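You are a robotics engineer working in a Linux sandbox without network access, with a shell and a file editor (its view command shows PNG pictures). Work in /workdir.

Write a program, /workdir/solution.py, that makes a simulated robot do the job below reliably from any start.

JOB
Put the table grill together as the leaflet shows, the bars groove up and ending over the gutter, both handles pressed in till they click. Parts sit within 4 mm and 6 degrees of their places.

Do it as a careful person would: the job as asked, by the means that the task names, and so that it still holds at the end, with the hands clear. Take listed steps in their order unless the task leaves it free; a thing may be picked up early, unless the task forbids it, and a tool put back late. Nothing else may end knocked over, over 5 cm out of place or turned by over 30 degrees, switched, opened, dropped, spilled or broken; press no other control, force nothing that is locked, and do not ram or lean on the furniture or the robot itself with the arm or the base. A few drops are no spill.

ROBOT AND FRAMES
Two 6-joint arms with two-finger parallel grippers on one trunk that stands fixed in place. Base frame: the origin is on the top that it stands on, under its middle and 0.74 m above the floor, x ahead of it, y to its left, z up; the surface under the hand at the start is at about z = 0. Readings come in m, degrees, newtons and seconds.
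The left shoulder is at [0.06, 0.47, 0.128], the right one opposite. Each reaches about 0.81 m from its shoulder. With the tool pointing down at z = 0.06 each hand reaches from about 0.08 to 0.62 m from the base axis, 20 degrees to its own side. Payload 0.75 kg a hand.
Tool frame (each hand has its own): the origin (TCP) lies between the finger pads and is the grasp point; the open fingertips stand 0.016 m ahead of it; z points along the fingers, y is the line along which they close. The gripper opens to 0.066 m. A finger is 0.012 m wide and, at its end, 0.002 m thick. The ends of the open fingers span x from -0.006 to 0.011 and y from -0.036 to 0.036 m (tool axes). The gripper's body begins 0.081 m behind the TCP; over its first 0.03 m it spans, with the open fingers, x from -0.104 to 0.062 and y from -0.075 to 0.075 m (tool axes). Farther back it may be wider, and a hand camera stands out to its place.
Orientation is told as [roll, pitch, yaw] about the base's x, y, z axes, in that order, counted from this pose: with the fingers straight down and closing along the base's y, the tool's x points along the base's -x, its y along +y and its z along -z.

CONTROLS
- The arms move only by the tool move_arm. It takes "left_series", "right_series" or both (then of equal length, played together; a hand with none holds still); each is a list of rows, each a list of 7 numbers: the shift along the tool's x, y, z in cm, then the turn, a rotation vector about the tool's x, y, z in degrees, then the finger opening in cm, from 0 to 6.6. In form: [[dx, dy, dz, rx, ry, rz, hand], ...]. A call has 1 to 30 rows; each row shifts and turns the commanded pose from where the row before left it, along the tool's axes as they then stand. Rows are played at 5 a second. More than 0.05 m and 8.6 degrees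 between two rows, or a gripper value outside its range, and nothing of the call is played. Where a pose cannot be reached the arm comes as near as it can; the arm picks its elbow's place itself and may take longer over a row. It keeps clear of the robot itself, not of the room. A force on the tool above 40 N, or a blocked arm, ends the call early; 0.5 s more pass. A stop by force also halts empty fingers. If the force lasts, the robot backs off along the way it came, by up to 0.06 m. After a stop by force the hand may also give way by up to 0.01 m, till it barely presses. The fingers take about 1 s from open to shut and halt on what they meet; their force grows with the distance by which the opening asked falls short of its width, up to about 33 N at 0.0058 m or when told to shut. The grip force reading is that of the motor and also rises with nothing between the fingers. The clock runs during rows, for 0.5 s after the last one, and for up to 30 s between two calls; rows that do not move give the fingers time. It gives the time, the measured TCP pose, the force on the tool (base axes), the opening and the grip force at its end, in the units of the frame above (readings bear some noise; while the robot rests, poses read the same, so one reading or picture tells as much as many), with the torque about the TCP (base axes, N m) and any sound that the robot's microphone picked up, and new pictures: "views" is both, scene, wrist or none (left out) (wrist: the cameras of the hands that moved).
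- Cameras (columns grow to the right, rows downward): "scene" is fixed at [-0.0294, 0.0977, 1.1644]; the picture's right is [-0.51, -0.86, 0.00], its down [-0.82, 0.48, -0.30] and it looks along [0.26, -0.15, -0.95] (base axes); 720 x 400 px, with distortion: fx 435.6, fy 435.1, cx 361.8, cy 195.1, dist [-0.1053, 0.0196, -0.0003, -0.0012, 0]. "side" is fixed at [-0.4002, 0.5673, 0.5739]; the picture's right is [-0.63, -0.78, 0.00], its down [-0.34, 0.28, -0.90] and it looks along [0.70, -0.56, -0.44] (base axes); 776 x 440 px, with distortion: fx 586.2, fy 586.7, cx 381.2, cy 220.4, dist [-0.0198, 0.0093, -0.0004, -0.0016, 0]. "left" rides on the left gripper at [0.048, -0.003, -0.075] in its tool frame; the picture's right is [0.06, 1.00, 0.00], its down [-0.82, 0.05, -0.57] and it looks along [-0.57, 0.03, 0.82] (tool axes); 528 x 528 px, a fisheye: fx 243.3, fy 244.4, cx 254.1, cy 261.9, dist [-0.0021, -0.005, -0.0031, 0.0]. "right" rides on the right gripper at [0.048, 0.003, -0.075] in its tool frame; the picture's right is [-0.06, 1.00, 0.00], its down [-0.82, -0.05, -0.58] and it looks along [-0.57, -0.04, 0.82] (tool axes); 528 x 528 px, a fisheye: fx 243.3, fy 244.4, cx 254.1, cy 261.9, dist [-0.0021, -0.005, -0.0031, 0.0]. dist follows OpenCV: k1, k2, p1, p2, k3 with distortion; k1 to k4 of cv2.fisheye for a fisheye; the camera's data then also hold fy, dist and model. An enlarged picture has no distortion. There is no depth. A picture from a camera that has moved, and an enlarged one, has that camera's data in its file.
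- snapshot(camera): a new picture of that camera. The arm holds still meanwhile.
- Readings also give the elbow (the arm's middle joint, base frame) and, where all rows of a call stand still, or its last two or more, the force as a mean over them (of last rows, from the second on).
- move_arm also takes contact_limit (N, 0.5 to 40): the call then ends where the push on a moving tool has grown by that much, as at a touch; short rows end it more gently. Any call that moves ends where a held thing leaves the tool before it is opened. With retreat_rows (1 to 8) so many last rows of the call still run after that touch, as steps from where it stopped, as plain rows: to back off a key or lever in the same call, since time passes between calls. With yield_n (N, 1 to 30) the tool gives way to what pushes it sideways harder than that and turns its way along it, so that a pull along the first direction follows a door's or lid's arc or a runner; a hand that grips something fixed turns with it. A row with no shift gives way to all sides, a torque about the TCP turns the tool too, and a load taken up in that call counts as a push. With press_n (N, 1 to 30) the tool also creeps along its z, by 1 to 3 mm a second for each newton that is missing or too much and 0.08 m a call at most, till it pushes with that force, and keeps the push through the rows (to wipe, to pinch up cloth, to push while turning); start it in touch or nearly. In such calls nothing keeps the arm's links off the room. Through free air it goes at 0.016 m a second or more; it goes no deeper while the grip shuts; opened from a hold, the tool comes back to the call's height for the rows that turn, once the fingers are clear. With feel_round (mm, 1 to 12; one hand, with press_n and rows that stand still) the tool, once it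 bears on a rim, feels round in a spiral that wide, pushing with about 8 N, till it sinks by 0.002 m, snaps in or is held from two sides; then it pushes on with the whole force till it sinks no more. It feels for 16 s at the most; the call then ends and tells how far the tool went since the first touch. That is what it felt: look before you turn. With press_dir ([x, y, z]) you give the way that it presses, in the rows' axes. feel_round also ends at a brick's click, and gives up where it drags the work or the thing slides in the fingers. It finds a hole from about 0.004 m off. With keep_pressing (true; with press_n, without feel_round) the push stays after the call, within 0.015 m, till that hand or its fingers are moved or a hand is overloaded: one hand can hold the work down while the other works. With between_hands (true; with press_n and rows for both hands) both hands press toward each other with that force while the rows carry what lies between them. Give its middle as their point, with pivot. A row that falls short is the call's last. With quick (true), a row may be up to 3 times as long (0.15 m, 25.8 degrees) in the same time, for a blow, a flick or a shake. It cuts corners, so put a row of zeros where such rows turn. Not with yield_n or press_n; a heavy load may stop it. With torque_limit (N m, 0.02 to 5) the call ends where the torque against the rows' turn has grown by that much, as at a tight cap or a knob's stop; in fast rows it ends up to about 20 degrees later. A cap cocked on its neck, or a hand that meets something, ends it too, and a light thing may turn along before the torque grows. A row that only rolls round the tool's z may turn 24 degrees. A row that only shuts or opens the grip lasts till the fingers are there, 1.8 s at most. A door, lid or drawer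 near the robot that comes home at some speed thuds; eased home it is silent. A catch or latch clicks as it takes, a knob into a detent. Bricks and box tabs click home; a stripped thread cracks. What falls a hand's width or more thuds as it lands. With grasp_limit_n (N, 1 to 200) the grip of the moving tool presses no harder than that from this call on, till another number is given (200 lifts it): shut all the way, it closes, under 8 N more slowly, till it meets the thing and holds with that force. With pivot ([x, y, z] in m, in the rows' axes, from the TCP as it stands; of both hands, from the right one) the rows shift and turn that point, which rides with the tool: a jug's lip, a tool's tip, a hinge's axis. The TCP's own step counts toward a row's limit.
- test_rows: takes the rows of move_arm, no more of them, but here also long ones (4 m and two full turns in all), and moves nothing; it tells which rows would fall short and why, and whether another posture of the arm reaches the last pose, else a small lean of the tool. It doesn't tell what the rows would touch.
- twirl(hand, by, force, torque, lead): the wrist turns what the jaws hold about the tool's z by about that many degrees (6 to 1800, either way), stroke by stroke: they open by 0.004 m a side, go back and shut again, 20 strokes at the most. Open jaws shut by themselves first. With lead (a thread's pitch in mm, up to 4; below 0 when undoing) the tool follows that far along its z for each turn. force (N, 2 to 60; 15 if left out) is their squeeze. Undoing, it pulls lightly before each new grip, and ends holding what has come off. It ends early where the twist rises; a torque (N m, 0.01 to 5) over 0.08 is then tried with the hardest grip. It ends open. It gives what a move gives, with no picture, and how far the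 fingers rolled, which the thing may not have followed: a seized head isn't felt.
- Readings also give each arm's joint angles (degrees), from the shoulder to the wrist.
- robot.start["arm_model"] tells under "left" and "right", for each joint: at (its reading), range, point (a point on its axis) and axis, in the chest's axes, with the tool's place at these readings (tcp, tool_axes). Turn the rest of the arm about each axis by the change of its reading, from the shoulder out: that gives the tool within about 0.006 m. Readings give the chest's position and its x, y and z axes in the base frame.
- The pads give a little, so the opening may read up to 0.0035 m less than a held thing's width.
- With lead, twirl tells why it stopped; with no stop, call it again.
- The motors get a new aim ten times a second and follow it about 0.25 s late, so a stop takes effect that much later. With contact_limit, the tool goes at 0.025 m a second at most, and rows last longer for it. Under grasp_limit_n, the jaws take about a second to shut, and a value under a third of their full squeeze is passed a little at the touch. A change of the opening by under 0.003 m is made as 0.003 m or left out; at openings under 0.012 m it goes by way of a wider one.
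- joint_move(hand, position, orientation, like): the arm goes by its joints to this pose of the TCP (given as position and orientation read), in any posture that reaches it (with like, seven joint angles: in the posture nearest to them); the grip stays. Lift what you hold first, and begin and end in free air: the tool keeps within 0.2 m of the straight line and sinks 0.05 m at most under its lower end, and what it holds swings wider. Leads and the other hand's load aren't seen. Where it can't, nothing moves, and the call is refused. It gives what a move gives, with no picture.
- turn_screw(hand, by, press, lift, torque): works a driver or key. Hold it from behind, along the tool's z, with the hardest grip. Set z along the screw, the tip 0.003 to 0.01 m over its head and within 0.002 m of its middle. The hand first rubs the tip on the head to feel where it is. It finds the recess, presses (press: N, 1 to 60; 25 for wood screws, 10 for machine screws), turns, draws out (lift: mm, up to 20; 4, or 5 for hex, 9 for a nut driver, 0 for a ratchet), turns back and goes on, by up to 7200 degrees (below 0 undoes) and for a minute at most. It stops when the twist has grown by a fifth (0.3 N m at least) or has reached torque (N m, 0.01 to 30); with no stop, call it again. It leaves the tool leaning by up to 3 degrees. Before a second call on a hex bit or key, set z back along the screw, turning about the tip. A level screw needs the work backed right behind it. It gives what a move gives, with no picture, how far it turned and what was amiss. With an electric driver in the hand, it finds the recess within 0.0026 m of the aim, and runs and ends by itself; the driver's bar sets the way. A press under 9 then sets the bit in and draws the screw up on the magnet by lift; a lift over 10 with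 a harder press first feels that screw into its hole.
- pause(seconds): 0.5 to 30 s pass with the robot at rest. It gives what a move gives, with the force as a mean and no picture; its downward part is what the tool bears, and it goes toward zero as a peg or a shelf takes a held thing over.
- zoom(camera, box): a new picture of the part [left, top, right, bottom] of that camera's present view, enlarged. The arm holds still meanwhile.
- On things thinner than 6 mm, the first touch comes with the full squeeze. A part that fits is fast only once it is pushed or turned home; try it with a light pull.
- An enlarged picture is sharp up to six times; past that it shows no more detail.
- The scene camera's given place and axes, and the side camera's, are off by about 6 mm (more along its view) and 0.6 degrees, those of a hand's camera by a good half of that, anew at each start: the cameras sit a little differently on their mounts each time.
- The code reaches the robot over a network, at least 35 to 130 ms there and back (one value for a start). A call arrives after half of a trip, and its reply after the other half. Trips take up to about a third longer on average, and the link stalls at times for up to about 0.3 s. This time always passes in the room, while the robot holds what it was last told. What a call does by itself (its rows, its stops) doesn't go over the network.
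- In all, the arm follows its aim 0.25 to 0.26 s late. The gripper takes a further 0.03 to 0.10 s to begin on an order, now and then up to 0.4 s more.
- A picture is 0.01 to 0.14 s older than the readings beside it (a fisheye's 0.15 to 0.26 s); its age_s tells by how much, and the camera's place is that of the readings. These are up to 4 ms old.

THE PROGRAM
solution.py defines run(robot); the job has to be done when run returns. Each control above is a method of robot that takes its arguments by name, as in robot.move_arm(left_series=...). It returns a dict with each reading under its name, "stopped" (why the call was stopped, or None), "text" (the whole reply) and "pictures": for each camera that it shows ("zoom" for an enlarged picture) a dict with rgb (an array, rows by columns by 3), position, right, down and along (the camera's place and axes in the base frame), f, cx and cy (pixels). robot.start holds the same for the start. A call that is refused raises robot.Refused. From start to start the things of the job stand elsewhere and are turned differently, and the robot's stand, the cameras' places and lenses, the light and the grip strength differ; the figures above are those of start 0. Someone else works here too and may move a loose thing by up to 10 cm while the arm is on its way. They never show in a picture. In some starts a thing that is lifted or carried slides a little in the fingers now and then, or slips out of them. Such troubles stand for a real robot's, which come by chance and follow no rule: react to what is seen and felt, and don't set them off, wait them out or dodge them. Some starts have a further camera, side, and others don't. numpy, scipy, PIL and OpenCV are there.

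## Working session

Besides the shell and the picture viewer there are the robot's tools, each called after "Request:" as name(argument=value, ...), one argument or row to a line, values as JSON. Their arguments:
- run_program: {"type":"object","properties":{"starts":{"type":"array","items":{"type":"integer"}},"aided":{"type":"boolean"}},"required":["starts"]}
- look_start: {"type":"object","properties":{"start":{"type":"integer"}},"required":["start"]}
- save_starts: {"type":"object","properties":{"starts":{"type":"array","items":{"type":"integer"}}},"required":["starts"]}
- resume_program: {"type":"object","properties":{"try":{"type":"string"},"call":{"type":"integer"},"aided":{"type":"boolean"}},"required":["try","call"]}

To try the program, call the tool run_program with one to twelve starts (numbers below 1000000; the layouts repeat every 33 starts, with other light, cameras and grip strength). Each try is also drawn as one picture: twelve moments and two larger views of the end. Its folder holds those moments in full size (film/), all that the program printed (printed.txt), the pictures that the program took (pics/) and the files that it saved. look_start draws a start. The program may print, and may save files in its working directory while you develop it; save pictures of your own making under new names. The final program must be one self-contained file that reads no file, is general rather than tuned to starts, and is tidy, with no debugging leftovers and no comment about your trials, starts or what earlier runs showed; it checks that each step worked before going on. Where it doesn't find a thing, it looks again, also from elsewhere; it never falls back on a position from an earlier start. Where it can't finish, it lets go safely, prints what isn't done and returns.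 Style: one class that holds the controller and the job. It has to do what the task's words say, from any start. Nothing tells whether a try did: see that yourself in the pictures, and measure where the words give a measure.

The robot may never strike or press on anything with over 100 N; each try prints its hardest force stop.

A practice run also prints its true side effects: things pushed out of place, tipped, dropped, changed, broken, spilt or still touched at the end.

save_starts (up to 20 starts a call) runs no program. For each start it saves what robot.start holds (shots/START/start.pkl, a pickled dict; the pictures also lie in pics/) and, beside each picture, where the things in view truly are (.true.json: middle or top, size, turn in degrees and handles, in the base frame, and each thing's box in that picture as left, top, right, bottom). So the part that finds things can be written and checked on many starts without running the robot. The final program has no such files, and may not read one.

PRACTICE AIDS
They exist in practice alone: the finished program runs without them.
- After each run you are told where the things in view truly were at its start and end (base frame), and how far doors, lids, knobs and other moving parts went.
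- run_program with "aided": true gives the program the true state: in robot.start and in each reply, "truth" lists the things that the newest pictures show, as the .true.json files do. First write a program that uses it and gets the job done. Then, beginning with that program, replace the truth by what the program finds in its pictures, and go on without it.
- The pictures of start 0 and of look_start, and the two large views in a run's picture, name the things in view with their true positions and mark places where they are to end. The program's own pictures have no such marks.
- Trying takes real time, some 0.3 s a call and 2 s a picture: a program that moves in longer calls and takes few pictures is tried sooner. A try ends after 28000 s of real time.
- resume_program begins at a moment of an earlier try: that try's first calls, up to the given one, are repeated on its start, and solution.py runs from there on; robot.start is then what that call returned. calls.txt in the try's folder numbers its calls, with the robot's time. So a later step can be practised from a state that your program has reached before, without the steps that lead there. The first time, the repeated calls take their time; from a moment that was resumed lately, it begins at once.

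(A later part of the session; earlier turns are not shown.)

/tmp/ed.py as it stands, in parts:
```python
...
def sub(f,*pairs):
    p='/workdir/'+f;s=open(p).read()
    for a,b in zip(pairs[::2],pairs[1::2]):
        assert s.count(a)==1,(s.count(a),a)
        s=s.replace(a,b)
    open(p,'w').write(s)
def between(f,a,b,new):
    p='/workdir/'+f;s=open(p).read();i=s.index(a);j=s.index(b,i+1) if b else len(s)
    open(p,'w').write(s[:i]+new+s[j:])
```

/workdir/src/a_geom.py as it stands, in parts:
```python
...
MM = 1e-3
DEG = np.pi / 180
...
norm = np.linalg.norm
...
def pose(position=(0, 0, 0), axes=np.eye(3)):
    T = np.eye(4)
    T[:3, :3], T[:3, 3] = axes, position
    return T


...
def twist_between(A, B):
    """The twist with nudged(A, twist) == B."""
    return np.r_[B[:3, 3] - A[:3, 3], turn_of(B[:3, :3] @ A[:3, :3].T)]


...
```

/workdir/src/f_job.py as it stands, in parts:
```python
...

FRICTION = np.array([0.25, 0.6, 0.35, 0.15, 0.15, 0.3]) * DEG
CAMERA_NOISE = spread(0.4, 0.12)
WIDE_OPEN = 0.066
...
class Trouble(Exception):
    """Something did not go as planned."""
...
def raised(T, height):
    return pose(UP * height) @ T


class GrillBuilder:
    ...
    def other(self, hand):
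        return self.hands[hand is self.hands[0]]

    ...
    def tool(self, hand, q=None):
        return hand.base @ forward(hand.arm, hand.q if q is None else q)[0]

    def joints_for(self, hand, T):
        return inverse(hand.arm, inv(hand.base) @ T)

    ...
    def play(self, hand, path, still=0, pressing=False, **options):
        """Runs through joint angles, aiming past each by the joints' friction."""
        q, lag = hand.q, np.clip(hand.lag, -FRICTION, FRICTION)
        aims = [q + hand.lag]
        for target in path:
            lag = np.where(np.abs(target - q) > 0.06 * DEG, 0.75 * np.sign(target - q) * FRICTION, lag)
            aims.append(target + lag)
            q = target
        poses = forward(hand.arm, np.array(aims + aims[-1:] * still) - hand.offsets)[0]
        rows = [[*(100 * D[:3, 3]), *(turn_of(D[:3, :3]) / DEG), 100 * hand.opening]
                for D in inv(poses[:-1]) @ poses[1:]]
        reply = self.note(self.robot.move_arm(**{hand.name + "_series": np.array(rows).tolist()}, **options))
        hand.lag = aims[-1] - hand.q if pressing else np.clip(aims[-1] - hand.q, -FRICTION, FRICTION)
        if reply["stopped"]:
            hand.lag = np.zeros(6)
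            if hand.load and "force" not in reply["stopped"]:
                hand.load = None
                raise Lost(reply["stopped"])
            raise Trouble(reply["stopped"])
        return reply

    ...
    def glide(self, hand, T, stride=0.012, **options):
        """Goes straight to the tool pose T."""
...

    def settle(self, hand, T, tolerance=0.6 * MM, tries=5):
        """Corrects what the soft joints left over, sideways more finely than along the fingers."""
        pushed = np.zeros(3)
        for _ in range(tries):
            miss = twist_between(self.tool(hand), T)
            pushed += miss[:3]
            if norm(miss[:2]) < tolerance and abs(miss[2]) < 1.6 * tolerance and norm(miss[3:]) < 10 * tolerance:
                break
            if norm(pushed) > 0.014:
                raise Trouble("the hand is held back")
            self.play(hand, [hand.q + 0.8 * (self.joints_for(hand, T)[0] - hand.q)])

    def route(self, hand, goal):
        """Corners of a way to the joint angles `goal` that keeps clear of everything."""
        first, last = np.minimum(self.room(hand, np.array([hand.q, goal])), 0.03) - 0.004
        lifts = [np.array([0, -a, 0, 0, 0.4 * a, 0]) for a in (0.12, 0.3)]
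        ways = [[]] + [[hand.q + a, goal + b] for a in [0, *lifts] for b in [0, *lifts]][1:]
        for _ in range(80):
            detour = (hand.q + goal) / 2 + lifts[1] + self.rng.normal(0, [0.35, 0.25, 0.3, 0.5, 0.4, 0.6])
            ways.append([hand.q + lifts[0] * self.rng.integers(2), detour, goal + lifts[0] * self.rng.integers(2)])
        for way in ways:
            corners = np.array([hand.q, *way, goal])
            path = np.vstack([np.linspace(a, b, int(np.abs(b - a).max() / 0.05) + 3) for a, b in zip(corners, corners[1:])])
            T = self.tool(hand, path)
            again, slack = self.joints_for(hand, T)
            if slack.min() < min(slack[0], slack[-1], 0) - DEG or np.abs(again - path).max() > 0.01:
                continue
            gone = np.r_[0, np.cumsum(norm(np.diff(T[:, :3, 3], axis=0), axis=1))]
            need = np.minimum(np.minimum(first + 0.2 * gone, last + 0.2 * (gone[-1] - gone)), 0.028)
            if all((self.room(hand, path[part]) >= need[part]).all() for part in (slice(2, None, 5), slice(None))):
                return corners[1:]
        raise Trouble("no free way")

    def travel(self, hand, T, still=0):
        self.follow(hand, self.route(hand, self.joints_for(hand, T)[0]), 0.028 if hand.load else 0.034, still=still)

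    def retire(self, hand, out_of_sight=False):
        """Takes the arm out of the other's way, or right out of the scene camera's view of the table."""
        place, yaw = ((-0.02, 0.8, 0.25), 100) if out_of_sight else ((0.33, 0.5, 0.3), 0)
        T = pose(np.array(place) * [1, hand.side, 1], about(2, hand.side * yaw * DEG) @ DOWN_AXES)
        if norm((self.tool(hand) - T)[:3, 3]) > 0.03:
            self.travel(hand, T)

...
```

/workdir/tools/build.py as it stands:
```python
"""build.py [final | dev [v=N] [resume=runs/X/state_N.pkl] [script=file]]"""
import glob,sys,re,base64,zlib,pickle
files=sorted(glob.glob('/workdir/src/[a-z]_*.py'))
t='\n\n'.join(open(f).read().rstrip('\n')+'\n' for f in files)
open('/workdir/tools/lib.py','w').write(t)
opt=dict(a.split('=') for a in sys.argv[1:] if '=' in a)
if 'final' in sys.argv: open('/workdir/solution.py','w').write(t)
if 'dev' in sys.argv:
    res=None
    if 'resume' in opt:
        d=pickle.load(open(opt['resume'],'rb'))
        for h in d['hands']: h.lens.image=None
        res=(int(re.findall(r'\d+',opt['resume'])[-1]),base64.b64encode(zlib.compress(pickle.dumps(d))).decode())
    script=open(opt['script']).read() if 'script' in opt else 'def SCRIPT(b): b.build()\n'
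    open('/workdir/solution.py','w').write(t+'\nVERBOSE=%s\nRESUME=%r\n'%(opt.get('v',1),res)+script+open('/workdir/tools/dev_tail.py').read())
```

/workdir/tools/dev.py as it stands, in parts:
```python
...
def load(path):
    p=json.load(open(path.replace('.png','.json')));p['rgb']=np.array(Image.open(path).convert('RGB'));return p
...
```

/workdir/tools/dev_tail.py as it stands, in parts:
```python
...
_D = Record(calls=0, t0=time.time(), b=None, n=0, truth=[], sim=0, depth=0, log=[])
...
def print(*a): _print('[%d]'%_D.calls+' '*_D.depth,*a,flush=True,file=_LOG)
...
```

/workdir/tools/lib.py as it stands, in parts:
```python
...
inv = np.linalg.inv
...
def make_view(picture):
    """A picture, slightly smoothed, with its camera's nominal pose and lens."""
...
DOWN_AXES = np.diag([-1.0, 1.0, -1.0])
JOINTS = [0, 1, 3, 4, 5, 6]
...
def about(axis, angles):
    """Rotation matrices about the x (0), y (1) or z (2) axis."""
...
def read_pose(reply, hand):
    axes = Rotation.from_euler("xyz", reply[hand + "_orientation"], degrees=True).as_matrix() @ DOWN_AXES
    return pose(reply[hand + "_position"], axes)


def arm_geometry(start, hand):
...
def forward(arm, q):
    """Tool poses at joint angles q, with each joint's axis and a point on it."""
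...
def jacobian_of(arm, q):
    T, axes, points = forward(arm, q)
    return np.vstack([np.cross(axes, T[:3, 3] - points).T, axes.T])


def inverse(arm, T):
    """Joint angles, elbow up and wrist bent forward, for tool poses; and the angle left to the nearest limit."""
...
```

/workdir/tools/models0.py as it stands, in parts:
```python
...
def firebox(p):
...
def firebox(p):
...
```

```bash
cd /workdir && ls runs/ && ls runs/014*/ | head -50 && cat src/d_find.py
```

```text
002_start0
003_start0
004_start0
005_start0
005_start2
006_start1
006_start12
006_start13
006_start19
006_start3
006_start4
006_start5
007_start2
008_start0
009_start0
010_start0
011_start0
012_start0
013_start0
014_start0
calls.txt
dev.txt
dump.pkl
film
film.png
o0057_refit_brick.jpg
o0060_reach_for_brick.jpg
o0069_weigh_up_brick.jpg
o0095_verify_brick.jpg
o0103_refit_brick.jpg
o0106_reach_for_brick.jpg
o0120_weigh_up_brick.jpg
o0123_reach_for_brick.jpg
o0142_weigh_up_brick.jpg
o0149_weigh_up_brick.jpg
o0152_reach_for_brick.jpg
o0163_weigh_up_brick.jpg
o0166_reach_for_brick.jpg
pics
printed.txt
solution.py
state_0053.pkl
state_0095.pkl
# ---------------------------------------------------------------- finding things

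STOCK = {"leaflet": 1, "firebox": 1, "pan": 1, "bar": 6, "handle": 2, "gutter": 1, "brick": 2, "cup": 1, "rail": 2,
         "block": 1, "rail rack": 1, "bar rack": 1}
# The ways a thing can lie: its turn about x and y from upright, the yaw after which its look repeats, and how much
# better it has to fit in that way than in the usual one.
RESTS = {"firebox": [(0, 0, 360, 0)], "pan": [(0, 0, 180, 0)], "block": [(0, 0, 180, 0)],
         "bar rack": [(0, 0, 180, 0)], "rail rack": [(0, 0, 180, 0)],
         "bar": [(0, 0, 180, 0), (41, 0, 360, 0.07), (90, 0, 360, 0.12), (180, 0, 180, 0.12)],
         "handle": [(85, 0, 360, 0), (62, 0, 360, 0.01), (0, 0, 180, 0.08), (110, 0, 360, 0.03), (75, 15, 360, 0.03),
                    (75, -15, 360, 0.03)],
         "gutter": [(0, 0, 180, 0), (90, 0, 360, 0.13)], "brick": [(0, 0, 180, 0), (90, 0, 180, 0.05)],
         "cup": [(0, 0, 1, 0), (90, 0, 360, 0.05)], "rail": [(0, 0, 180, 0), (90, 0, 360, 0)]}
# Colour beside the table's (logarithms of brightness, red over green, blue over green), and its spread.
WOOD = ((-0.18, 0, -0.01), (0.25, 0.04, 0.06))
STEEL = ((-0.13, -0.17, 0.21), (0.35, 0.05, 0.06))
COLOURS = {"firebox": ((-0.53, -0.18, 0.26), (0.3, 0.05, 0.06)), "leaflet": ((0.42, -0.17, 0.24), (0.25, 0.05, 0.08)),
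           "pan": ((-0.35, -0.07, 0.15), (0.25, 0.03, 0.04)), "bar": ((-0.68, -0.38, 0.6), (0.35, 0.11, 0.15)),
           "handle": ((-0.48, 0.33, -0.07), (0.3, 0.1, 0.12)), "brick": ((0.22, -0.01, -0.04), (0.12, 0.03, 0.04)),
           "rail": ((-0.33, -0.1, 0.13), (0.35, 0.07, 0.09)), "gutter": STEEL, "cup": STEEL,
           "block": WOOD, "bar rack": WOOD, "rail rack": WOOD}
FIXTURES = ("leaflet", "block", "bar rack", "rail rack")
CELL = 2.5 * MM
DIRECTIONS = 12


def tones(log):
    return np.stack([log.mean(-1), log[..., 0] - log[..., 1], log[..., 2] - log[..., 1]], -1)


def likeness(kind, colour):
    mean, deviation = COLOURS[kind]
    return 1 / (1 + (((colour - np.float32(mean)) / np.float32(deviation)) ** 2).sum(-1) / 4) ** 2


def rest_pose(kind, about_x, about_y):
    T = spin(y=about_y) @ spin(x=about_x)
    return shifted(T, -UP * apply(T, SHAPES[kind].corners)[:, 2].min())


def top_points(shape, T, count=24):
    """Points of the shape's surface, evenly spread as seen from above, in its own frame."""
    corners = apply(T, shape.corners)
    low, high = corners.min(0), corners.max(0)
    feet = np.random.default_rng(0).uniform(low, high, (25 * count, 3))
    columns = feet[:, None] * [1, 1, 0] + np.arange(high[2], low[2] - MM, -0.7 * MM)[:, None] * UP
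    columns = apply(inv(T), columns)
    points = []
    for column in columns:
        inside = depth_inside(shape, column) > 0
        if inside.any() and len(points) < count:
            points.append(column[inside.argmax()])
    return np.array(points)


def balanced(directions):
    """Weights that lend the few edges of a rare direction more say."""
    alike = (np.abs(directions @ directions.T) > 0.95).sum(1)
    return alike ** -0.5 / (alike ** -0.5).sum()


def top_view(views, low, high, height):
    """Pictures taken from one place, laid on a level plane with two pixels to a cell; and where they show it."""
    x, y = (np.arange(a, b, CELL / 2) for a, b in zip(low, high))
    grid = np.stack([*np.meshgrid(x, y, indexing="ij"), np.full((len(x), len(y)), height)], -1)
    image, best = np.zeros(grid.shape, np.float32), np.zeros(grid.shape[:2])
    for view in views:
        pixels = project(view, apply(inv(view.T), grid))
        shown = in_view(view, pixels, 1)
        layer = np.log(sample(view.image, pixels))
        if (shown & (best > 0)).any():
            layer += np.median((image - layer)[shown & (best > 0)], axis=0)
        quality = shown * view.f[0] * np.clip(np.minimum(pixels, view.size - pixels).min(-1) / 10, 0, 1)
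        image[quality > best] = layer[quality > best]
        best = np.maximum(best, quality)
    return image, best > 0


def edge_maps(image, shown):
    """For each direction of an edge's normal: how clearly such an edge runs through or near each cell."""
    image = cv2.GaussianBlur(image, (0, 0), 0.7)
    slopes = np.gradient(image, axis=(0, 1))
    shown = cv2.erode(shown.astype(np.uint8), np.ones((7, 7)))
    i, j = np.mgrid[-5:6, -5:6]
    maps = []
    for angle in np.arange(DIRECTIONS) * np.pi / DIRECTIONS:
        c, s = np.cos(angle), np.sin(angle)
        kernel = np.exp(-(c * i + s * j) ** 2 / 0.5 - (c * j - s * i) ** 2 / 10)
        across, along = (norm(cv2.filter2D(slopes[0] * float(a) + slopes[1] * float(b), -1, kernel / kernel.sum()), axis=2)
                         for a, b in ((c, s), (-s, c)))
        strength = np.maximum(across - 1.5 * along, 0) ** 2
        strength = cv2.dilate(strength / (strength + 0.025 ** 2), np.ones((3, 3))) * shown
        maps.append((strength - 0.5 * cv2.blur(strength, (25, 25)))[::2, ::2])
    return maps


def guesses(kind, maps, colour, free, low, height, eye):
    """Likely poses of a thing, the best first, from sliding its outline over the top view's maps."""
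    shape, pad = SHAPES[kind], 130
    hue = likeness(kind, colour)[::2, ::2] * free
    stack = np.pad(np.clip(np.array([*maps, hue]) * free * 150 + 75, 0, 255).astype(np.uint8),
                   ((0, 0), (pad, 2 * pad), (pad, 2 * pad)), constant_values=75)
    size = int(np.clip(0.17 * (eye[2] - height) / CELL, 24, 90))
    windows = np.lib.stride_tricks.sliding_window_view(stack, (size, size), (1, 2))
    promising = cv2.dilate(cv2.blur(hue, (4, 4)), np.ones((31, 31))) > 0.4
    found = []
    for number, (about_x, about_y, period, _) in enumerate(RESTS[kind]):
        rest = rest_pose(kind, about_x, about_y)
        mid, half = apply(rest, shape.mid), shape.half @ rest[:3, :3].T
        usable = np.flatnonzero(~hidden_by(shape, apply(inv(rest), 50 * UP), shape.mid)
                                & (np.abs(half[:, 2]) < 0.8 * norm(half, axis=1)))
        weight = balanced(half[usable] / norm(half[usable], axis=1)[:, None])
        chosen = usable[np.searchsorted(np.cumsum(weight), (np.arange(110) + 0.5) / 110)]
        faces = apply(rest, top_points(shape, rest, 16))
        yaws = np.arange(0, period, np.clip(0.25 / norm(mid[:, :2], axis=1).max(), 2, 12)) * DEG
        turns = np.swapaxes(about(2, yaws), 1, 2)
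        points = np.vstack([mid[chosen], faces]) @ turns
        halves, one, other = (v[chosen] @ rest[:3, :3].T @ turns for v in (shape.half, shape.one, shape.other))
        for i, j in itertools.product(*(range(0, n, size) for n in hue.shape)):
            if not promising[i:i + size, j:j + size].any():
                continue
            sight = eye - [*(low + CELL * (np.array([i, j]) + size / 2)), height]
            flat = lambda p: sight[:2] + (p - sight)[..., :2] * sight[2] / (sight - p)[..., 2:]
            cells = np.clip(np.rint(flat(points) / CELL).astype(int), -pad, pad) + [i + pad, j + pad]
            run = flat(points[:, :110] + halves) - flat(points[:, :110])
            bins = np.rint(np.arctan2(run[..., 0], -run[..., 1]) * DIRECTIONS / np.pi).astype(int) % DIRECTIONS
            facing = one @ sight > 0, other @ sight > 0
            seen = np.where(shape.smooth[chosen], np.abs(one @ sight) < 0.25 * norm(sight), facing[0] | facing[1])
            scores = np.zeros((len(yaws), size, size), np.float32)
            for k, (cell, use) in enumerate(zip(cells, seen)):
                edges = windows[bins[k, use], cell[:110][use, 0], cell[:110][use, 1]].sum(0, dtype=np.uint16)
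                hues = windows[-1, cell[110:, 0], cell[110:, 1]].sum(0, dtype=np.uint16)
                scores[k] = edges * np.float32(1 / max(use.sum(), 1)) + hues * np.float32(0.5 / len(faces))
            top = scores.max(0)
            for a, b in np.argwhere((top == cv2.dilate(top, np.ones((5, 5)))) & (top > 165)):
                T = pose([*(low + CELL * np.array([i + a, j + b])), height], about(2, yaws[scores[:, a, b].argmax()]))
                found.append(Record(kind=kind, T=T @ rest, rest=number, score=(top[a, b] - 112.5) / 150))
    return sorted(found, key=lambda guess: -guess.score)


def firmness(fit):
    """The share of the pieces that lie on edges, taken in the direction of shift where it is least."""
    if not fit.count:
        return 0.0
    push = fit.found.jacobian[:, :2]
    push = push / (norm(fit.found.jacobian[:, :3], axis=1)[:, None] + 1e-9)
    every, held = ((push.T * weight) @ push for weight in (fit.found.weight, fit.found.weight * fit.agreement))
    return np.linalg.eigvals(np.linalg.solve(every + 0.5 * np.eye(2), held)).real.min()


def resting_spread(kind, T):
    """How far a guessed pose may be off."""
    if kind == "handle":
        return spread((3, 3, 3), (12, 6, 6), T[:3, :3])
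    return spread((2.5, 2.5, 1), (8, 1, 1.5) if kind == "bar" else (1.5, 1, 1.5), T[:3, :3])


def find_leaflet(colour, shown, low):
    """The leaflet's board, from where a broad and deep field of white begins."""
    white = (shown & (likeness("leaflet", colour) > 0.3)).astype(np.float32)
    band = cv2.blur(white, (round(0.42 / (CELL / 2)), 3), borderType=cv2.BORDER_CONSTANT)
    broad = (band.max(1) > 0.5).astype(np.float32)
    rows = np.flatnonzero((broad > 0) & (np.convolve(broad, np.ones(60))[59:] > 40))
    if not len(rows):
        return []
    foot = low + CELL / 2 * np.array([rows[0], band[rows[0]:rows[0] + 10].mean(0).argmax()])
    return [Record(kind="leaflet", T=pose([*foot, 0]), score=1.0)]


def racks_under(kind, things):
    """Poses of a rack that would hold the most of the bars or rails found."""
    if kind == "bar rack":
        held = [level(t.T) @ spin(z=90) for t in things if t.kind == "bar"]
        seats = np.array([[x * MM, 0, 0] for x in NOTCHES])
    else:
        held = [level(t.T) for t in things if t.kind == "rail"]
        seats = np.array([[0, s * 25 * MM, 0] for s in SIDES])
    poses = [T @ pose(-seat) for T in held for seat in seats]
    filled = [sum(norm(apply(P, seats) - T[:3, 3], axis=1).min() < 0.008 for T in held) for P in poses]
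    return [Record(kind=kind, rest=0, score=0, T=P) for P, n in zip(poses, filled) if n == max(filled)]


def survey(views, wanted, known, low, high, height=0.0):
    """Seeks the wanted numbers of things on a level, between two corners, in pictures taken from one place."""
    low, eye = np.asarray(low), views[0].T[:3, 3]
    image, shown = top_view(views, low, high, height)
    if shown.sum() < 1000:
        return []
    colour = tones(image)
    warmth = colour[..., 1] - colour[..., 2]
    colour -= np.median(colour[shown & (np.abs(warmth - np.percentile(warmth[shown], 70)) < 0.1)], axis=0)
    maps, things = edge_maps(image, shown), list(known)

    def pixels_of(T, points):
        points = apply(T, points)
        flat = eye[:2] + (points - eye)[:, :2] * (eye[2] - height) / np.maximum(eye[2] - points[:, 2:], 0.01)
        return (flat - low)[:, ::-1] / (CELL / 2)

    def unclaimed(kind):
        """Where the things known so far leave room to see one of this kind."""
        free = shown.astype(np.uint8)
        for thing in things:
            if thing.kind == kind or (height == 0 and thing.kind not in FIXTURES[kind != "handle":]):
                for solid in SHAPES[thing.kind].solids:
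                    cv2.fillConvexPoly(free, cv2.convexHull(np.rint(pixels_of(thing.T, solid)).astype(np.int32)), 0)
        return free

    def judge(guess):
        shape = SHAPES[guess.kind]
        blockers = [(SHAPES[t.kind], t.T) for t in things if t.kind not in FIXTURES]
        outline = apply(guess.T, shape.mid[::3])
        sights = [Record(view=v, camera=v.T, doubt=None, blockers=blockers) for v in views[1:] or views
                  if in_view(v, project(v, apply(inv(v.T), outline))).any()]
        fit = fit_pose(sights, shape, guess.T, resting_spread(guess.kind, guess.T), tries=12)
        hue = likeness(guess.kind, sample(colour, pixels_of(fit.T, spots[guess.rest])[None])[0]).mean()
        score = 0.45 * fit.support + 0.3 * firmness(fit) + 0.25 * hue - RESTS[guess.kind][guess.rest][3]
        return Record(kind=guess.kind, T=fit.T, rest=guess.rest, score=score)

    def is_free(guess):
        return sample(free, pixels_of(guess.T, spots[guess.rest])[None]).mean() > (0.2 if guess.kind in FIXTURES else 0.6)

    for kind, count in wanted.items():
        if kind == "leaflet":
            things += find_leaflet(colour, shown, low)
            continue
        free, fits = unclaimed(kind), []
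        spots = [top_points(SHAPES[kind], rest_pose(kind, *rest[:2])) for rest in RESTS[kind]]
        waiting = racks_under(kind, things) if kind.endswith("rack") else []
        if kind != "bar rack":
            waiting += guesses(kind, maps, colour, free[::2, ::2], low, height, eye)
        for _ in range(25 + 5 * count):
            waiting = [g for g in waiting[:400] if is_free(g)]
            if not count or not waiting:
                break
            first, rivals = waiting[0], {}
            near = [g for g in waiting if norm((g.T - first.T)[:2, 3]) < (0.03 if kind == "handle" else 0.012)]
            for guess in near:
                rivals.setdefault(guess.rest, guess)
            waiting = [g for g in waiting if g is not first and not any(
                g.rest == r.rest and norm((g.T - r.T)[:2, 3]) < 0.008 for r in rivals.values())]
            fits.append(max(map(judge, rivals.values()), key=lambda f: f.score))
            if fits[-1].score > 0.64 and is_free(fits[-1]) and kind != "bar rack":
                things.append(fits.pop())
                free, count = unclaimed(kind), count - 1
        for fit in sorted(fits, key=lambda f: -f.score):
            if count and fit.score > (0.25 if kind == "bar rack" else 0.42) and is_free(fit):
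                things.append(fit)
                free, count = unclaimed(kind), count - 1
    return things[len(known):]
```

```bash
cd /workdir && cat tools/ed.py && cat > /tmp/e1.py <<'EOF'
import sys; sys.path.insert(0,'/workdir/tools')
from ed import *
f='/workdir/src/f_job.py'
sub(f,'''FRICTION = np.array([0.25, 0.6, 0.35, 0.15, 0.15, 0.3]) * DEG
''','''FRICTION = np.array([0.25, 0.6, 0.38, 0.2, 0.2, 0.35]) * DEG
JITTER = np.array([0.03, 0.04, 0.06, 0.06, 0.07, 0.08]) * DEG
''',
'''        q, lag = hand.q, np.clip(hand.lag, -FRICTION, FRICTION)
        aims = [q + hand.lag]
        for target in path:
            lag = np.where(np.abs(target - q) > 0.06 * DEG, 0.75 * np.sign(target - q) * FRICTION, lag)
            aims.append(target + lag)
            q = target
''','''        q, lag = hand.q, np.clip(hand.lag, -FRICTION, FRICTION)
        aims = [q + hand.lag]
        for target in path:
            moves, way = np.abs(target - q) > 0.04 * DEG, np.sign(target - q)
            q, lag = np.where(moves, target, q), np.where(moves, way * np.maximum(way * lag, 0.7 * FRICTION), lag)
            aims.append(q + lag)
''')
between(f,'    def settle(self','    def route(self','''    def settle(self, hand, T, tolerance=0.6 * MM, tries=6):
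        """Corrects what the soft joints left over, with as few of them as will do, since each may stick and slip."""
        weights, asked, start = np.array([1, 1, 0.5, 0.1, 0.1, 0.1]), np.zeros(6), hand.q
        choices = np.array(list(itertools.product((0, 1), repeat=6)))
        for _ in range(tries):
            miss, J = weights * twist_between(self.tool(hand), T), weights[:, None] * jacobian_of(hand.arm, hand.q)
            steps = np.linalg.pinv(J * choices[:, None]) @ miss * choices
            risks = choices * JITTER * norm(J, axis=0) * np.where(steps * hand.lag < 0, 2, 1)
            step = steps[np.argmin(((steps @ J.T - miss) ** 2 + risks ** 2).sum(1))]
            if norm(miss) < tolerance or not step.any():
                break
            if norm(J @ (start + asked - hand.q)) > 0.01:
                raise Trouble("the hand is held back")
            asked += step
            self.play(hand, [hand.q + step])

''')
EOF
python3 /tmp/e1.py && cat > /tmp/s_servo.py <<'EOF'
def SCRIPT(b):
    rec=[];res=[]
    op=b.play
    def play(hand,path,**kw):
        q0,l0=hand.q.copy(),hand.lag.copy()
        r=op(hand,path,**kw)
        rec.append((hand.name,len(path),q0,l0,np.array(path[-1]) if len(path) else q0,hand.q.copy(),hand.lag.copy()))
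        return r
    b.play=play
    rng=np.random.default_rng(1)
    for h in b.hands:
        b.retire(b.other(h));n=0
        while n<7:
            T=pose(b.firebox.T[:3,3]+[rng.uniform(-.1,.1),rng.uniform(-.1,.1),.2],about(2,rng.uniform(-2,2))@about(1,rng.uniform(-.5,.5))@DOWN_AXES)
            if min(b.joints_for(h,X)[1] for X in(T,raised(T,.04)))<.1: continue
            n+=1
            b.travel(h,raised(T,.04))
            for dz in(.005,-.005):
                b.glide(h,raised(T,dz),.012 if dz>0 else .003);k=len(rec);m0=twist_between(raised(T,dz),b.tool(h))
                b.settle(h,raised(T,dz),.0004,8);m=twist_between(raised(T,dz),b.tool(h))
                print(h.name,'first',m0[:3]*1000,m0[3:]/DEG,'tries',len(rec)-k,'last',m[:3]*1000,np.round(m[3:]/DEG,2))
    pickle.dump(rec,open('rec.pkl','wb'))
EOF
python3 tools/build.py dev v=1 resume=runs/014_start0/state_0053.pkl script=/tmp/s_servo.py && sed -n 50,56p runs/014_start0/calls.txt | cut -c1-150
```

```text
import sys
def sub(f,*pairs):
    p='/workdir/'+f;s=open(p).read()
    for a,b in zip(pairs[::2],pairs[1::2]):
        assert s.count(a)==1,(s.count(a),a)
        s=s.replace(a,b)
    open(p,'w').write(s)
def between(f,a,b,new):
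    p='/workdir/'+f;s=open(p).read();i=s.index(a);j=s.index(b,i+1) if b else len(s)
    open(p,'w').write(s[:i]+new+s[j:])Traceback (most recent call last):
  File "/tmp/e1.py", line 4, in <module>
    sub(f,'''FRICTION = np.array([0.25, 0.6, 0.35, 0.15, 0.15, 0.3]) * DEG
    ~~~^^^^^^^^^^^^^^^^^^^^^^^^^^^^^^^^^^^^^^^^^^^^^^^^^^^^^^^^^^^^^^^^^^^
    ''','''FRICTION = np.array([0.25, 0.6, 0.38, 0.2, 0.2, 0.35]) * DEG
    ^^^^^^^^^^^^^^^^^^^^^^^^^^^^^^^^^^^^^^^^^^^^^^^^^^^^^^^^^^^^^^^^^^^
    ...<13 lines>...
                aims.append(q + lag)
                ^^^^^^^^^^^^^^^^^^^^
    ''')
    ^^^^
  File "/workdir/tools/ed.py", line 3, in sub
    p='/workdir/'+f;s=open(p).read()
                      ~~~~^^^
FileNotFoundError: [Errno 2] No such file or directory: '/workdir//workdir/src/f_job.py'
Traceback (most recent call last):
  File "/workdir/tools/build.py", line 14, in <module>
    script=open(opt['script']).read() if 'script' in opt else 'def SCRIPT(b): b.build()\n'
           ~~~~^^^^^^^^^^^^^^^
FileNotFoundError: [Errno 2] No such file or directory: '/tmp/s_servo.py'
```

```bash
cd /workdir && sed -i "s#f='/workdir/src/f_job.py'#f='src/f_job.py'#" /tmp/e1.py && python3 /tmp/e1.py; cat > /tmp/s_servo.py <<'EOF'
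def SCRIPT(b):
    rec=[];res=[]
    op=b.play
    def play(hand,path,**kw):
        q0,l0=hand.q.copy(),hand.lag.copy()
        r=op(hand,path,**kw)
        rec.append((hand.name,len(path),q0,l0,np.array(path[-1]) if len(path) else q0,hand.q.copy(),hand.lag.copy()))
        return r
    b.play=play
    rng=np.random.default_rng(1)
    for h in b.hands:
        b.retire(b.other(h));n=0
        while n<7:
            T=pose(b.firebox.T[:3,3]+[rng.uniform(-.1,.1),rng.uniform(-.1,.1),.2],about(2,rng.uniform(-2,2))@about(1,rng.uniform(-.5,.5))@DOWN_AXES)
            if min(b.joints_for(h,X)[1] for X in(T,raised(T,.04)))<.1: continue
            n+=1
            b.travel(h,raised(T,.04))
            for dz in(.005,-.005):
                b.glide(h,raised(T,dz),.012 if dz>0 else .003);k=len(rec);m0=twist_between(raised(T,dz),b.tool(h))
                b.settle(h,raised(T,dz),.0004,8);m=twist_between(raised(T,dz),b.tool(h))
                print(h.name,'first',m0[:3]*1000,m0[3:]/DEG,'tries',len(rec)-k,'last',m[:3]*1000,np.round(m[3:]/DEG,2))
    pickle.dump(rec,open('rec.pkl','wb'))
EOF
python3 tools/build.py dev v=1 resume=runs/014_start0/state_0053.pkl script=/tmp/s_servo.py && sed -n 52,56p runs/014_start0/calls.txt | cut -c1-150
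```

```text
52 113.4 s move_arm
53 117.0 s move_arm
54 120.9 s move_arm
55 120.9 s snapshot
56 124.2 s move_arm
```

Request:
resume_program(
  try="014_start0",
  call=53,
  aided=true,
)

```text
start 0: the program ran to its end; ended at 389 s after 263 calls; force stops 0; side effects: none; picture: runs/015_start0/film.png
truly, at the start (base frame, m): grill firebox middle [0.232, -0.052, 0.051], turned 10.0 degrees; fire brick middle [0.289, -0.236, 0.01], turned -3.0 degrees; fire brick middle [0.167, -0.317, 0.01], turned 0.0 degrees; ember pan middle [0.338, -0.515, 0.01], turned -50.0 degrees; grease cup middle [0.438, -0.044, 0.017], turned 95.0 degrees; grease gutter middle [0.557, -0.311, 0.009], turned -108.0 degrees; notched rail middle [0.46, 0.25, 0.02], turned -90.0 degrees; notched rail middle [0.546, 0.283, 0.015], turned -74.0 degrees; grooved grill bar middle [0.438, 0.437, 0.009], turned -89.0 degrees; grooved grill bar middle [0.315, 0.307, 0.019], turned -90.0 degrees; grooved grill bar middle [0.315, 0.269, 0.019], turned -90.0 degrees; grooved grill bar middle [0.315, 0.231, 0.019], turned -90.0 degrees; grooved grill bar middle [0.315, 0.193, 0.019], turned -90.0 degrees; grooved grill bar middle [0.315, 0.155, 0.019], turned -90.0 degrees; wooden grill handle middle [0.522, 0.06, 0.007], turned 81.0 degrees; wooden grill handle middle [0.584, -0.125, 0.011], turned -119.0 degrees
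truly, at the end (base frame, m): grill firebox middle [0.232, -0.052, 0.051], turned 10.0 degrees; fire brick middle [0.289, -0.236, 0.01], turned -3.0 degrees; fire brick middle [0.167, -0.317, 0.01], turned 0.0 degrees; ember pan middle [0.338, -0.515, 0.01], turned -50.0 degrees; grease cup middle [0.438, -0.044, 0.017], turned 95.0 degrees; grease gutter middle [0.557, -0.311, 0.009], turned -108.0 degrees; notched rail middle [0.46, 0.25, 0.02], turned -90.0 degrees; notched rail middle [0.546, 0.283, 0.015], turned -74.0 degrees; grooved grill bar middle [0.438, 0.437, 0.009], turned -89.0 degrees; grooved grill bar middle [0.315, 0.307, 0.019], turned -90.0 degrees; grooved grill bar middle [0.315, 0.269, 0.019], turned -90.0 degrees; grooved grill bar middle [0.315, 0.231, 0.019], turned -90.0 degrees; grooved grill bar middle [0.315, 0.193, 0.019], turned -90.0 degrees; grooved grill bar middle [0.315, 0.155, 0.019], turned -90.0 degrees; wooden grill handle middle [0.522, 0.06, 0.007], turned 81.0 degrees; wooden grill handle middle [0.584, -0.125, 0.011], turned -119.0 degrees
```

```bash
cd /workdir && cut -c1-170 runs/015_start0/dev.txt; cat > /tmp/an.py <<'EOF'
import pickle,numpy as np,sys
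np.set_printoptions(precision=2,suppress=True,linewidth=200)
rec=pickle.load(open(sys.argv[1]+'/rec.pkl','rb'));D=np.pi/180
for j in range(6):
    for rev in(0,1):
        a=[((t[j]-q0[j])/D,(q1[j]-q0[j])/D,l0[j]/D) for n,k,q0,l0,t,q1,l1 in rec if k==1 and abs(t[j]-q0[j])>.04*D and ((t[j]-q0[j])*l0[j]<0)==rev]
        a=np.array(a)
        if len(a):
            e=(a[:,1]-a[:,0])*np.sign(a[:,0]);print(j,'rev' if rev else 'con',len(a),'ask %.2f err mean %.2f sd %.2f stuck %.2f'%(abs(a[:,0]).mean(),e.mean(),e.std(),(abs(a[:,1])<.03).mean()),np.sort(e)[::max(1,len(e)//10)])
    a=np.array([(q1[j]-q0[j])/D for n,k,q0,l0,t,q1,l1 in rec if k==1 and abs(t[j]-q0[j])<=.04*D]);print(j,'idle',len(a),'sd %.3f max %.2f'%(a.std(),abs(a).max()))
EOF
python3 /tmp/an.py runs/015_start0
```

```text
[63] left first [-1.3 -5.1 -1.9] [ 0.2 -0.3 -0. ] tries 8 last [-2.2  0.4 -0. ] [ 0.1  0.  -0. ]
[72] left first [-0.2 -2.1  1.8] [-0.5 -0.1 -0.3] tries 8 last [ 1.7 -1.   1.2] [-0.5 -0.4  0.3]
[82] left first [ 0.4 -1.6 -1.2] [-0.  -0.4 -0.1] tries 8 last [ 1.1 -0.3 -0.7] [0.1 0.2 0.3]
[91] left first [ 0.6 -1.5 -0.9] [-0.2 -0.3 -0.3] tries 8 last [-0.1  2.2 -1.9] [ 0.5 -0.1  0.2]
[101] left first [ 2.9 -0.8  0.6] [-0.2 -0.4  0.5] tries 8 last [ 0.4 -0.7  1.9] [-0.3 -0.4  0.3]
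[110] left first [-0.3 -1.9 -2.6] [-0.   0.1 -0. ] tries 8 last [ 0.4  0.5 -1.6] [ 0.4  0.  -0.1]
[120] left first [-2.3  0.6  2.7] [-0.4 -0.1  0.1] tries 8 last [ 0.  -1.5  1.6] [-0.6  0.3  0. ]
[129] left first [ 0.3 -1.8  2.6] [-0.7  0.2  0.1] tries 8 last [ 0.2  0.  -1. ] [ 0.3 -0.4  0.1]
[139] left first [ 0.6 -3.1 -2.1] [-0.1  0.3 -0.4] tries 8 last [ 2.1 -1.9  0.6] [-0.4 -0.3 -0.1]
[148] left first [ 1.  -0.8  0.1] [-0.3 -0.2  0.1] tries 8 last [-0.  -0.9 -0.5] [-0.1 -0.1 -0.5]
[158] left first [-1.  -1.   0.9] [-0.3 -0.4 -0.1] tries 8 last [0.6 0.2 0.2] [-0.4 -0.2 -0.1]
[165] left first [ 0.5 -0.4  2.9] [-0.5 -0.2  0.1] tries 6 last [-0.2  0.3  0.3] [-0.2 -0.  -0.1]
[175] left first [ 0.1 -0.9  0.5] [-0.3  0.4 -0.3] tries 8 last [ 0.  -0.1  0.5] [-0.  -0.3  0. ]
[184] left first [-0.2 -1.  -0.8] [-0.1 -0.1  0.1] tries 8 last [ 0.8 -1.   0.2] [-0.5  0.  -0.4]
[195] right first [-0.5  3.6 -2.6] [-0.   0.  -0.1] tries 8 last [0.  0.6 0.5] [0.1 0.1 0.1]
[204] right first [1.  2.6 2.6] [ 0.7 -0.2  0.2] tries 8 last [-0.2 -1.4  1.2] [-0.3  0.3 -0.1]
[214] right first [ 2.1  2.  -1.3] [ 0.   0.2 -0.6] tries 8 last [-0.2  0.5  0.4] [-0.1 -0.2  0.3]
[223] right first [0.7 1.4 2.1] [ 0.2 -0.4  0.2] tries 8 last [-0.1  0.  -0.7] [-0.3  0.3 -0.1]
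[233] right first [0.5 0.  1.7] [ 0.1 -0.1 -0.1] tries 8 last [-0.1  0.2  1.3] [ 0.5 -0.4  0.1]
[242] right first [-0.3 -0.2  0.4] [ 0.2 -0.2  0.1] tries 8 last [-0.6 -0.2 -0.7] [ 0.   0.2 -0.1]
[250] right first [ 1.5 -0.2  2.4] [ 0.4 -0.3  0. ] tries 6 last [-0.2  0.3 -0.6] [ 0.1 -0.   0.1]
[259] right first [0.  1.2 0.7] [ 0. -0.  0.] tries 8 last [-0.2  0.4  0.1] [ 0.2 -0.1 -0.1]
[269] right first [1.  0.8 4.2] [ 0.5 -0.4 -0.3] tries 8 last [-1.4 -0.1 -1.9] [-0.2  0.3 -0.1]
[278] right first [-0.3  0.4  1.6] [ 0.3 -0.1  0.4] tries 8 last [ 0.2 -1.1 -0. ] [ 0.2 -0.1  0.1]
[288] right first [-0.8  1.7  3.3] [ 0.3 -0.2 -0.1] tries 8 last [ 0.4 -1.  -1.9] [-0.5 -0.1 -0. ]
[297] right first [-1.   2.7  4.6] [ 0.5 -0.1  0.5] tries 8 last [-0.8  0.8  0.7] [0.5 0.3 0.1]
[307] right first [1.1 2.1 2. ] [ 0.6 -0.2 -0.1] tries 8 last [0.  0.5 0.8] [ 0.  -0.2 -0. ]
[316] right first [-0.6  0.8  1.1] [ 0.2 -0.2 -0.2] tries 8 last [-0.1 -0.2  0. ] [ 0.  -0.2 -0.1]
[316] END sim 389 real 268
0 con 73 ask 0.14 err mean -0.05 sd 0.11 stuck 0.38 [-0.32 -0.16 -0.12 -0.09 -0.08 -0.06 -0.04  0.    0.02  0.07  0.14]
0 rev 19 ask 0.14 err mean -0.11 sd 0.06 stuck 0.68 [-0.25 -0.21 -0.2  -0.18 -0.13 -0.13 -0.13 -0.13 -0.12 -0.12 -0.1  -0.09 -0.09 -0.08 -0.07 -0.06 -0.06 -0.01  0.  ]
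0 idle 128 sd 0.050 max 0.24
1 con 102 ask 0.20 err mean -0.04 sd 0.14 stuck 0.21 [-0.42 -0.2  -0.14 -0.11 -0.08 -0.05 -0.01  0.    0.06  0.14  0.29]
1 rev 40 ask 0.17 err mean -0.16 sd 0.11 stuck 0.42 [-0.56 -0.28 -0.22 -0.16 -0.15 -0.14 -0.13 -0.1  -0.07 -0.06]
1 idle 78 sd 0.098 max 0.32
2 con 92 ask 0.33 err mean -0.08 sd 0.26 stuck 0.08 [-0.91 -0.35 -0.26 -0.19 -0.13 -0.07 -0.03  0.06  0.14  0.24  0.47]
2 rev 7 ask 0.26 err mean -0.24 sd 0.09 stuck 0.43 [-0.36 -0.29 -0.28 -0.27 -0.27 -0.16 -0.07]
2 idle 121 sd 0.162 max 0.69
3 con 82 ask 0.24 err mean 0.03 sd 0.20 stuck 0.07 [-0.36 -0.22 -0.14 -0.11 -0.04 -0.    0.06  0.11  0.18  0.28  0.54]
3 rev 6 ask 0.22 err mean -0.08 sd 0.17 stuck 0.33 [-0.32 -0.22 -0.17  0.02  0.04  0.18]
3 idle 132 sd 0.113 max 0.41
4 con 102 ask 0.27 err mean 0.05 sd 0.23 stuck 0.10 [-0.62 -0.21 -0.13 -0.1  -0.04 -0.01  0.08  0.15  0.25  0.35  0.6 ]
4 rev 6 ask 0.18 err mean 0.10 sd 0.20 stuck 0.17 [-0.19 -0.12  0.16  0.16  0.18  0.42]
4 idle 112 sd 0.207 max 0.67
5 con 63 ask 0.29 err mean 0.03 sd 0.24 stuck 0.14 [-0.45 -0.31 -0.19 -0.09 -0.06  0.02  0.07  0.15  0.26  0.31  0.43]
5 rev 28 ask 0.26 err mean -0.09 sd 0.17 stuck 0.25 [-0.37 -0.3  -0.27 -0.21 -0.18 -0.16 -0.16 -0.14 -0.1  -0.01  0.02  0.07  0.14  0.22]
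5 idle 129 sd 0.123 max 0.54
```

```bash
cd /workdir && cat > /tmp/an2.py <<'EOF'
import pickle,numpy as np,sys
sys.path.insert(0,'tools')
from lib import *
np.set_printoptions(precision=3,suppress=True,linewidth=200)
start,log=pickle.load(open('runs/004_start0/log.pkl','rb'))
print(log[0][2]['text'][:900])
print({k:v for k,v in log[0][2].items() if k not in('text','pictures')})
print({k:v for k,v in list(log[0][2]['pictures'].values())[0].items() if k!='rgb'})
for name in('left','right'):
    arm=arm_geometry(start,name);m=start['arm_model'][name]
    sg=np.where(np.isin(JOINTS,(0,4,6)),np.sign(m['axis'][0][2]),1)
    L=[r for h,T,r in log if h==name and name in r['pictures']]
    qa=np.array([np.array(r[name+'_joint angles'])[JOINTS]*sg for r in L])
    qp=np.array([inverse(arm,read_pose(r,name))[0]/DEG for r in L])
    d=qp-qa;print(name,'pose-joint mean',d.mean(0),'sd',d.std(0))
    M=np.array([inv(forward(arm,q*DEG)[0])@make_view(r['pictures'][name]).T for q,r in zip(qa,L)])
    t=np.array([twist_between(M[0],x) for x in M]);print('cam vs joints sd',t[:,:3].std(0)*1e3,t[:,3:].std(0)/DEG)
    M=np.array([inv(read_pose(r,name))@make_view(r['pictures'][name]).T for q,r in zip(qa,L)])
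    t=np.array([twist_between(M[0],x) for x in M]);print('cam vs pose sd',t[:,:3].std(0)*1e3,t[:,3:].std(0)/DEG)
    t=np.array([twist_between(forward(arm,q*DEG)[0],read_pose(r,name)) for q,r in zip(qa,L)]);print('pose vs joints',t[:,:3].mean(0)*1e3,t[:,:3].std(0)*1e3,t[:,3:].std(0)/DEG)
    t=np.array([forward(arm,q*DEG)[2][2]-r[name+'_elbow'] for q,r in zip(qa,L)]);print('elbow vs joints',t.mean(0)*1e3,t.std(0)*1e3)
    t=np.array([forward(arm,q*DEG)[2][2]-r[name+'_elbow'] for q,r in zip(qp,L)]);print('elbow vs pose',t.mean(0)*1e3,t.std(0)*1e3)
EOF
python3 /tmp/an2.py
```

```text
time: 4.0
left_position: [0.1977, 0.5491, 0.3236]
left_orientation: [-1.4, 0.2, -0.1]
left_ft_force: [-0.4, -0.8, -2.3]
left_mean force: [-0.89, -0.58, -2.22]
left_moment: [0.05, -0.04, 0.03]
left_finger_gap: 0.0659
left_grip_force: 0.2
left_joint angles: [-31.3, -33.6, 0.0, 101.5, 1.2, 112.9, -31.0]
left_elbow: [-0.039, 0.4098, 0.411]
right_position: [0.3322, -0.1169, 0.2496]
right_orientation: [-1.0, 0.7, 0.5]
right_ft_force: [0.1, -0.4, 0.4]
right_mean force: [-0.12, 0.65, 0.43]
right_moment: [-0.06, 0.01, 0.01]
right_finger_gap: 0.0659
right_grip_force: 0.0
right_joint angles: [52.4, 19.4, 0.0, 59.5, 0.0, 102.4, 51.9]
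right_elbow: [0.1551, -0.3471, 0.391]
left joints allow a turn about the tool's z of: [140.0, -200.0]
chest position: [0.0001, -0.0001, 0.1279]
chest axes: [[1.0, 0.0, 0.0], [0.0, 1.0, 0.0], [0.0, 0.0, 1.0]]
{'stopped': None, 'time': 4.0, 'left_position': [0.1977, 0.5491, 0.3236], 'left_orientation': [-1.4, 0.2, -0.1], 'left_ft_force': [-0.4, -0.8, -2.3], 'left_mean force': [-0.89, -0.58, -2.22], 'left_moment': [0.05, -0.04, 0.03], 'left_finger_gap': 0.0659, 'left_grip_force': 0.2, 'left_joint angles': [-31.3, -33.6, 0.0, 101.5, 1.2, 112.9, -31.0], 'left_elbow': [-0.039, 0.4098, 0.411], 'right_position': [0.3322, -0.1169, 0.2496], 'right_orientation': [-1.0, 0.7, 0.5], 'right_ft_force': [0.1, -0.4, 0.4], 'right_mean force': [-0.12, 0.65, 0.43], 'right_moment': [-0.06, 0.01, 0.01], 'right_finger_gap': 0.0659, 'right_grip_force': 0.0, 'right_joint angles': [52.4, 19.4, 0.0, 59.5, 0.0, 102.4, 51.9], 'right_elbow': [0.1551, -0.3471, 0.391], "left joints allow a turn about the tool's z of": [140.0, -200.0], 'chest position': [0.0001, -0.0001, 0.1279], 'chest axes': [[1.0, 0.0, 0.0], [0.0, 1.0, 0.0], [0.0, 0.0, 1.0]], 'truth': [{'name': 'grill firebox', 'centre': [0.232, -0.052, 0.051], 'size': [0.286, 0.207, 0.101], 'yaw': 10.0, 'tilt': 0, 'foot_top_z': [0.0, 0.101]}, {'name': 'fire brick', 'centre': [0.289, -0.236, 0.01], 'size': [0.2, 0.05, 0.02], 'yaw': -3.0, 'tilt': 0, 'foot_top_z': [0.0, 0.02]}, {'name': 'fire brick', 'centre': [0.167, -0.317, 0.01], 'size': [0.2, 0.05, 0.02], 'yaw': 0.0, 'tilt': 0, 'foot_top_z': [0.0, 0.02]}, {'name': 'ember pan', 'centre': [0.338, -0.515, 0.01], 'size': [0.239, 0.091, 0.019], 'yaw': -50.0, 'tilt': 0, 'foot_top_z': [0.0, 0.019]}, {'name': 'grease cup', 'centre': [0.438, -0.044, 0.017], 'size': [0.036, 0.036, 0.034], 'yaw': 95.0, 'tilt':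 0, 'foot_top_z': [0.0, 0.034]}, {'name': 'grease gutter', 'centre': [0.557, -0.311, 0.009], 'size': [0.22, 0.027, 0.018], 'yaw': -108.0, 'tilt': 0, 'foot_top_z': [0.0, 0.018]}, {'name': 'notched rail', 'centre': [0.46, 0.25, 0.02], 'size': [0.242, 0.004, 0.03], 'yaw': -90.0, 'tilt': 0, 'foot_top_z': [0.005, 0.035]}, {'name': 'notched rail', 'centre': [0.546, 0.283, 0.015], 'size': [0.242, 0.004, 0.03], 'yaw': -74.0, 'tilt': 0, 'foot_top_z': [0.0, 0.03]}, {'name': 'grooved grill bar', 'centre': [0.438, 0.437, 0.009], 'size': [0.024, 0.19, 0.018], 'yaw': -89.0, 'tilt': 0, 'foot_top_z': [0.0, 0.018]}, {'name': 'grooved grill bar', 'centre': [0.315, 0.307, 0.019], 'size': [0.024, 0.19, 0.018], 'yaw': -90.0, 'tilt': 0, 'foot_top_z': [0.01, 0.028]}, {'name': 'grooved grill bar', 'centre': [0.315, 0.269, 0.019], 'size': [0.024, 0.19, 0.018], 'yaw': -90.0, 'tilt': 0, 'foot_top_z': [0.01, 0.028]}, {'name': 'grooved grill bar', 'centre': [0.315, 0.231, 0.019], 'size': [0.024, 0.19, 0.018], 'yaw': -90.0, 'tilt': 0, 'foot_top_z': [0.01, 0.028]}, {'name': 'grooved grill bar', 'centre': [0.315, 0.193, 0.019], 'size': [0.024, 0.19, 0.018], 'yaw': -90.0, 'tilt': 0, 'foot_top_z': [0.01, 0.028]}, {'name': 'grooved grill bar', 'centre': [0.315, 0.155, 0.019], 'size': [0.024, 0.19, 0.018], 'yaw': -90.0, 'tilt': 0, 'foot_top_z': [0.01, 0.028]}, {'name': 'wooden grill handle', 'centre': [0.522, 0.06, 0.007], 'size': [0.019, 0.08, 0.072], 'yaw': 81.0, 'tilt': 85, 'foot_top_z': [-0.005, 0.02]}, {'name': 'wooden grill handle', 'centre': [0.584, -0.125, 0.011], 'size': [0.019, 0.08, 0.072], 'yaw': -119.0, 'tilt': 94, 'foot_top_z': [-0.001, 0.023]}]}Traceback (most recent call last):
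  File "/tmp/an2.py", line 8, in <module>
    print({k:v for k,v in list(log[0][2]['pictures'].values())[0].items() if k!='rgb'})
                          ~~~~~~~~~~~~~~~~~~~~~~~~~~~~~~~~~~~~^^^
IndexError: list index out of range
```

```bash
cd /workdir && sed -i '/^print(log\[0\]/d;/^print({k/d' /tmp/an2.py && sed -i "s/^for name in('left','right'):/print({k:v for k,v in start['pictures']['left'].items() if k!='rgb'})\n&/" /tmp/an2.py && python3 /tmp/an2.py
```

```text
{'position': array([0.276, 0.14 , 0.325]), 'right': array([-0.058,  0.998,  0.016]), 'down': array([0.824, 0.038, 0.565]), 'along': array([ 0.564,  0.046, -0.825]), 'f': 243.3, 'cx': 254.1, 'cy': 261.9, 'fy': 244.4, 'dist': array([-0.002, -0.005, -0.003,  0.   ]), 'model': 'fisheye', 'age_s': 0.177}
left pose-joint mean [-0.004 -0.057  0.046  0.008 -0.03  -0.06 ] sd [0.034 0.034 0.062 0.049 0.067 0.065]
cam vs joints sd [0.483 0.977 0.367] [0.043 0.051 0.045]
cam vs pose sd [0.499 1.054 0.272] [0.033 0.033 0.026]
pose vs joints [-0.057  0.129  0.173] [0.185 0.198 0.301] [0.057 0.04  0.056]
elbow vs joints [ 0.075 -0.069 -0.056] [0.335 0.358 0.295]
elbow vs pose [-0.042  0.185  0.045] [0.313 0.34  0.317]
right pose-joint mean [ 0.019  0.    -0.015  0.011  0.021  0.059] sd [0.044 0.042 0.047 0.049 0.062 0.046]
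cam vs joints sd [0.269 0.372 0.28 ] [0.042 0.042 0.041]
cam vs pose sd [0.326 0.349 0.174] [0.028 0.029 0.031]
pose vs joints [-0.107  0.032  0.071] [0.267 0.211 0.264] [0.066 0.052 0.049]
elbow vs joints [ 0.098 -0.128 -0.076] [0.307 0.437 0.326]
elbow vs pose [ 0.124 -0.142 -0.083] [0.31  0.432 0.341]
```

```bash
cd /workdir && cat > /tmp/s_servo.py <<'EOF'
def SCRIPT(b):
    np.set_printoptions(precision=2)
    h=b.hands[0];R=b.robot
    def show(tag,r):
        q=inverse(h.arm,read_pose(r,'left'))[0]/DEG
        print(tag,np.array(r['left_position'])*1000,r['left_orientation'],'ik',q,'ja',np.array(r['left_joint angles'])[JOINTS])
    T=pose(b.firebox.T[:3,3]+[.05,.1,.2],about(2,-.5)@DOWN_AXES)
    b.travel(h,T);show('arrive',_D.last)
    for k in range(4): show('pause',R.pause(seconds=.5))
    for k in range(4): show('zero',R.move_arm(left_series=[[0,0,0,0,0,0,6.6]]))
    for k in range(4): show('zero3',R.move_arm(left_series=[[0,0,0,0,0,0,6.6]]*3))
    for k in range(4): show('tiny',R.move_arm(left_series=[[0.001,0,0,0,0,0,6.6]]))
    for k in range(10): show('roll.2',R.move_arm(left_series=[[0,0,0,0,0,.2,6.6]]))
    for k in range(10): show('x.5',R.move_arm(left_series=[[0.05,0,0,0,0,0,6.6]]))
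    for k in range(10): show('x.5s',R.move_arm(left_series=[[0.05,0,0,0,0,0,6.6]]+[[0,0,0,0,0,0,6.6]]*2))
    for k in range(3):
        p=R.snapshot(camera='left')['pictures']['left'];print([list(map(float,p[k])) for k in('position','right')])
EOF
python3 tools/build.py dev v=1 resume=runs/014_start0/state_0053.pkl script=/tmp/s_servo.py
```

```text
(no output)
```

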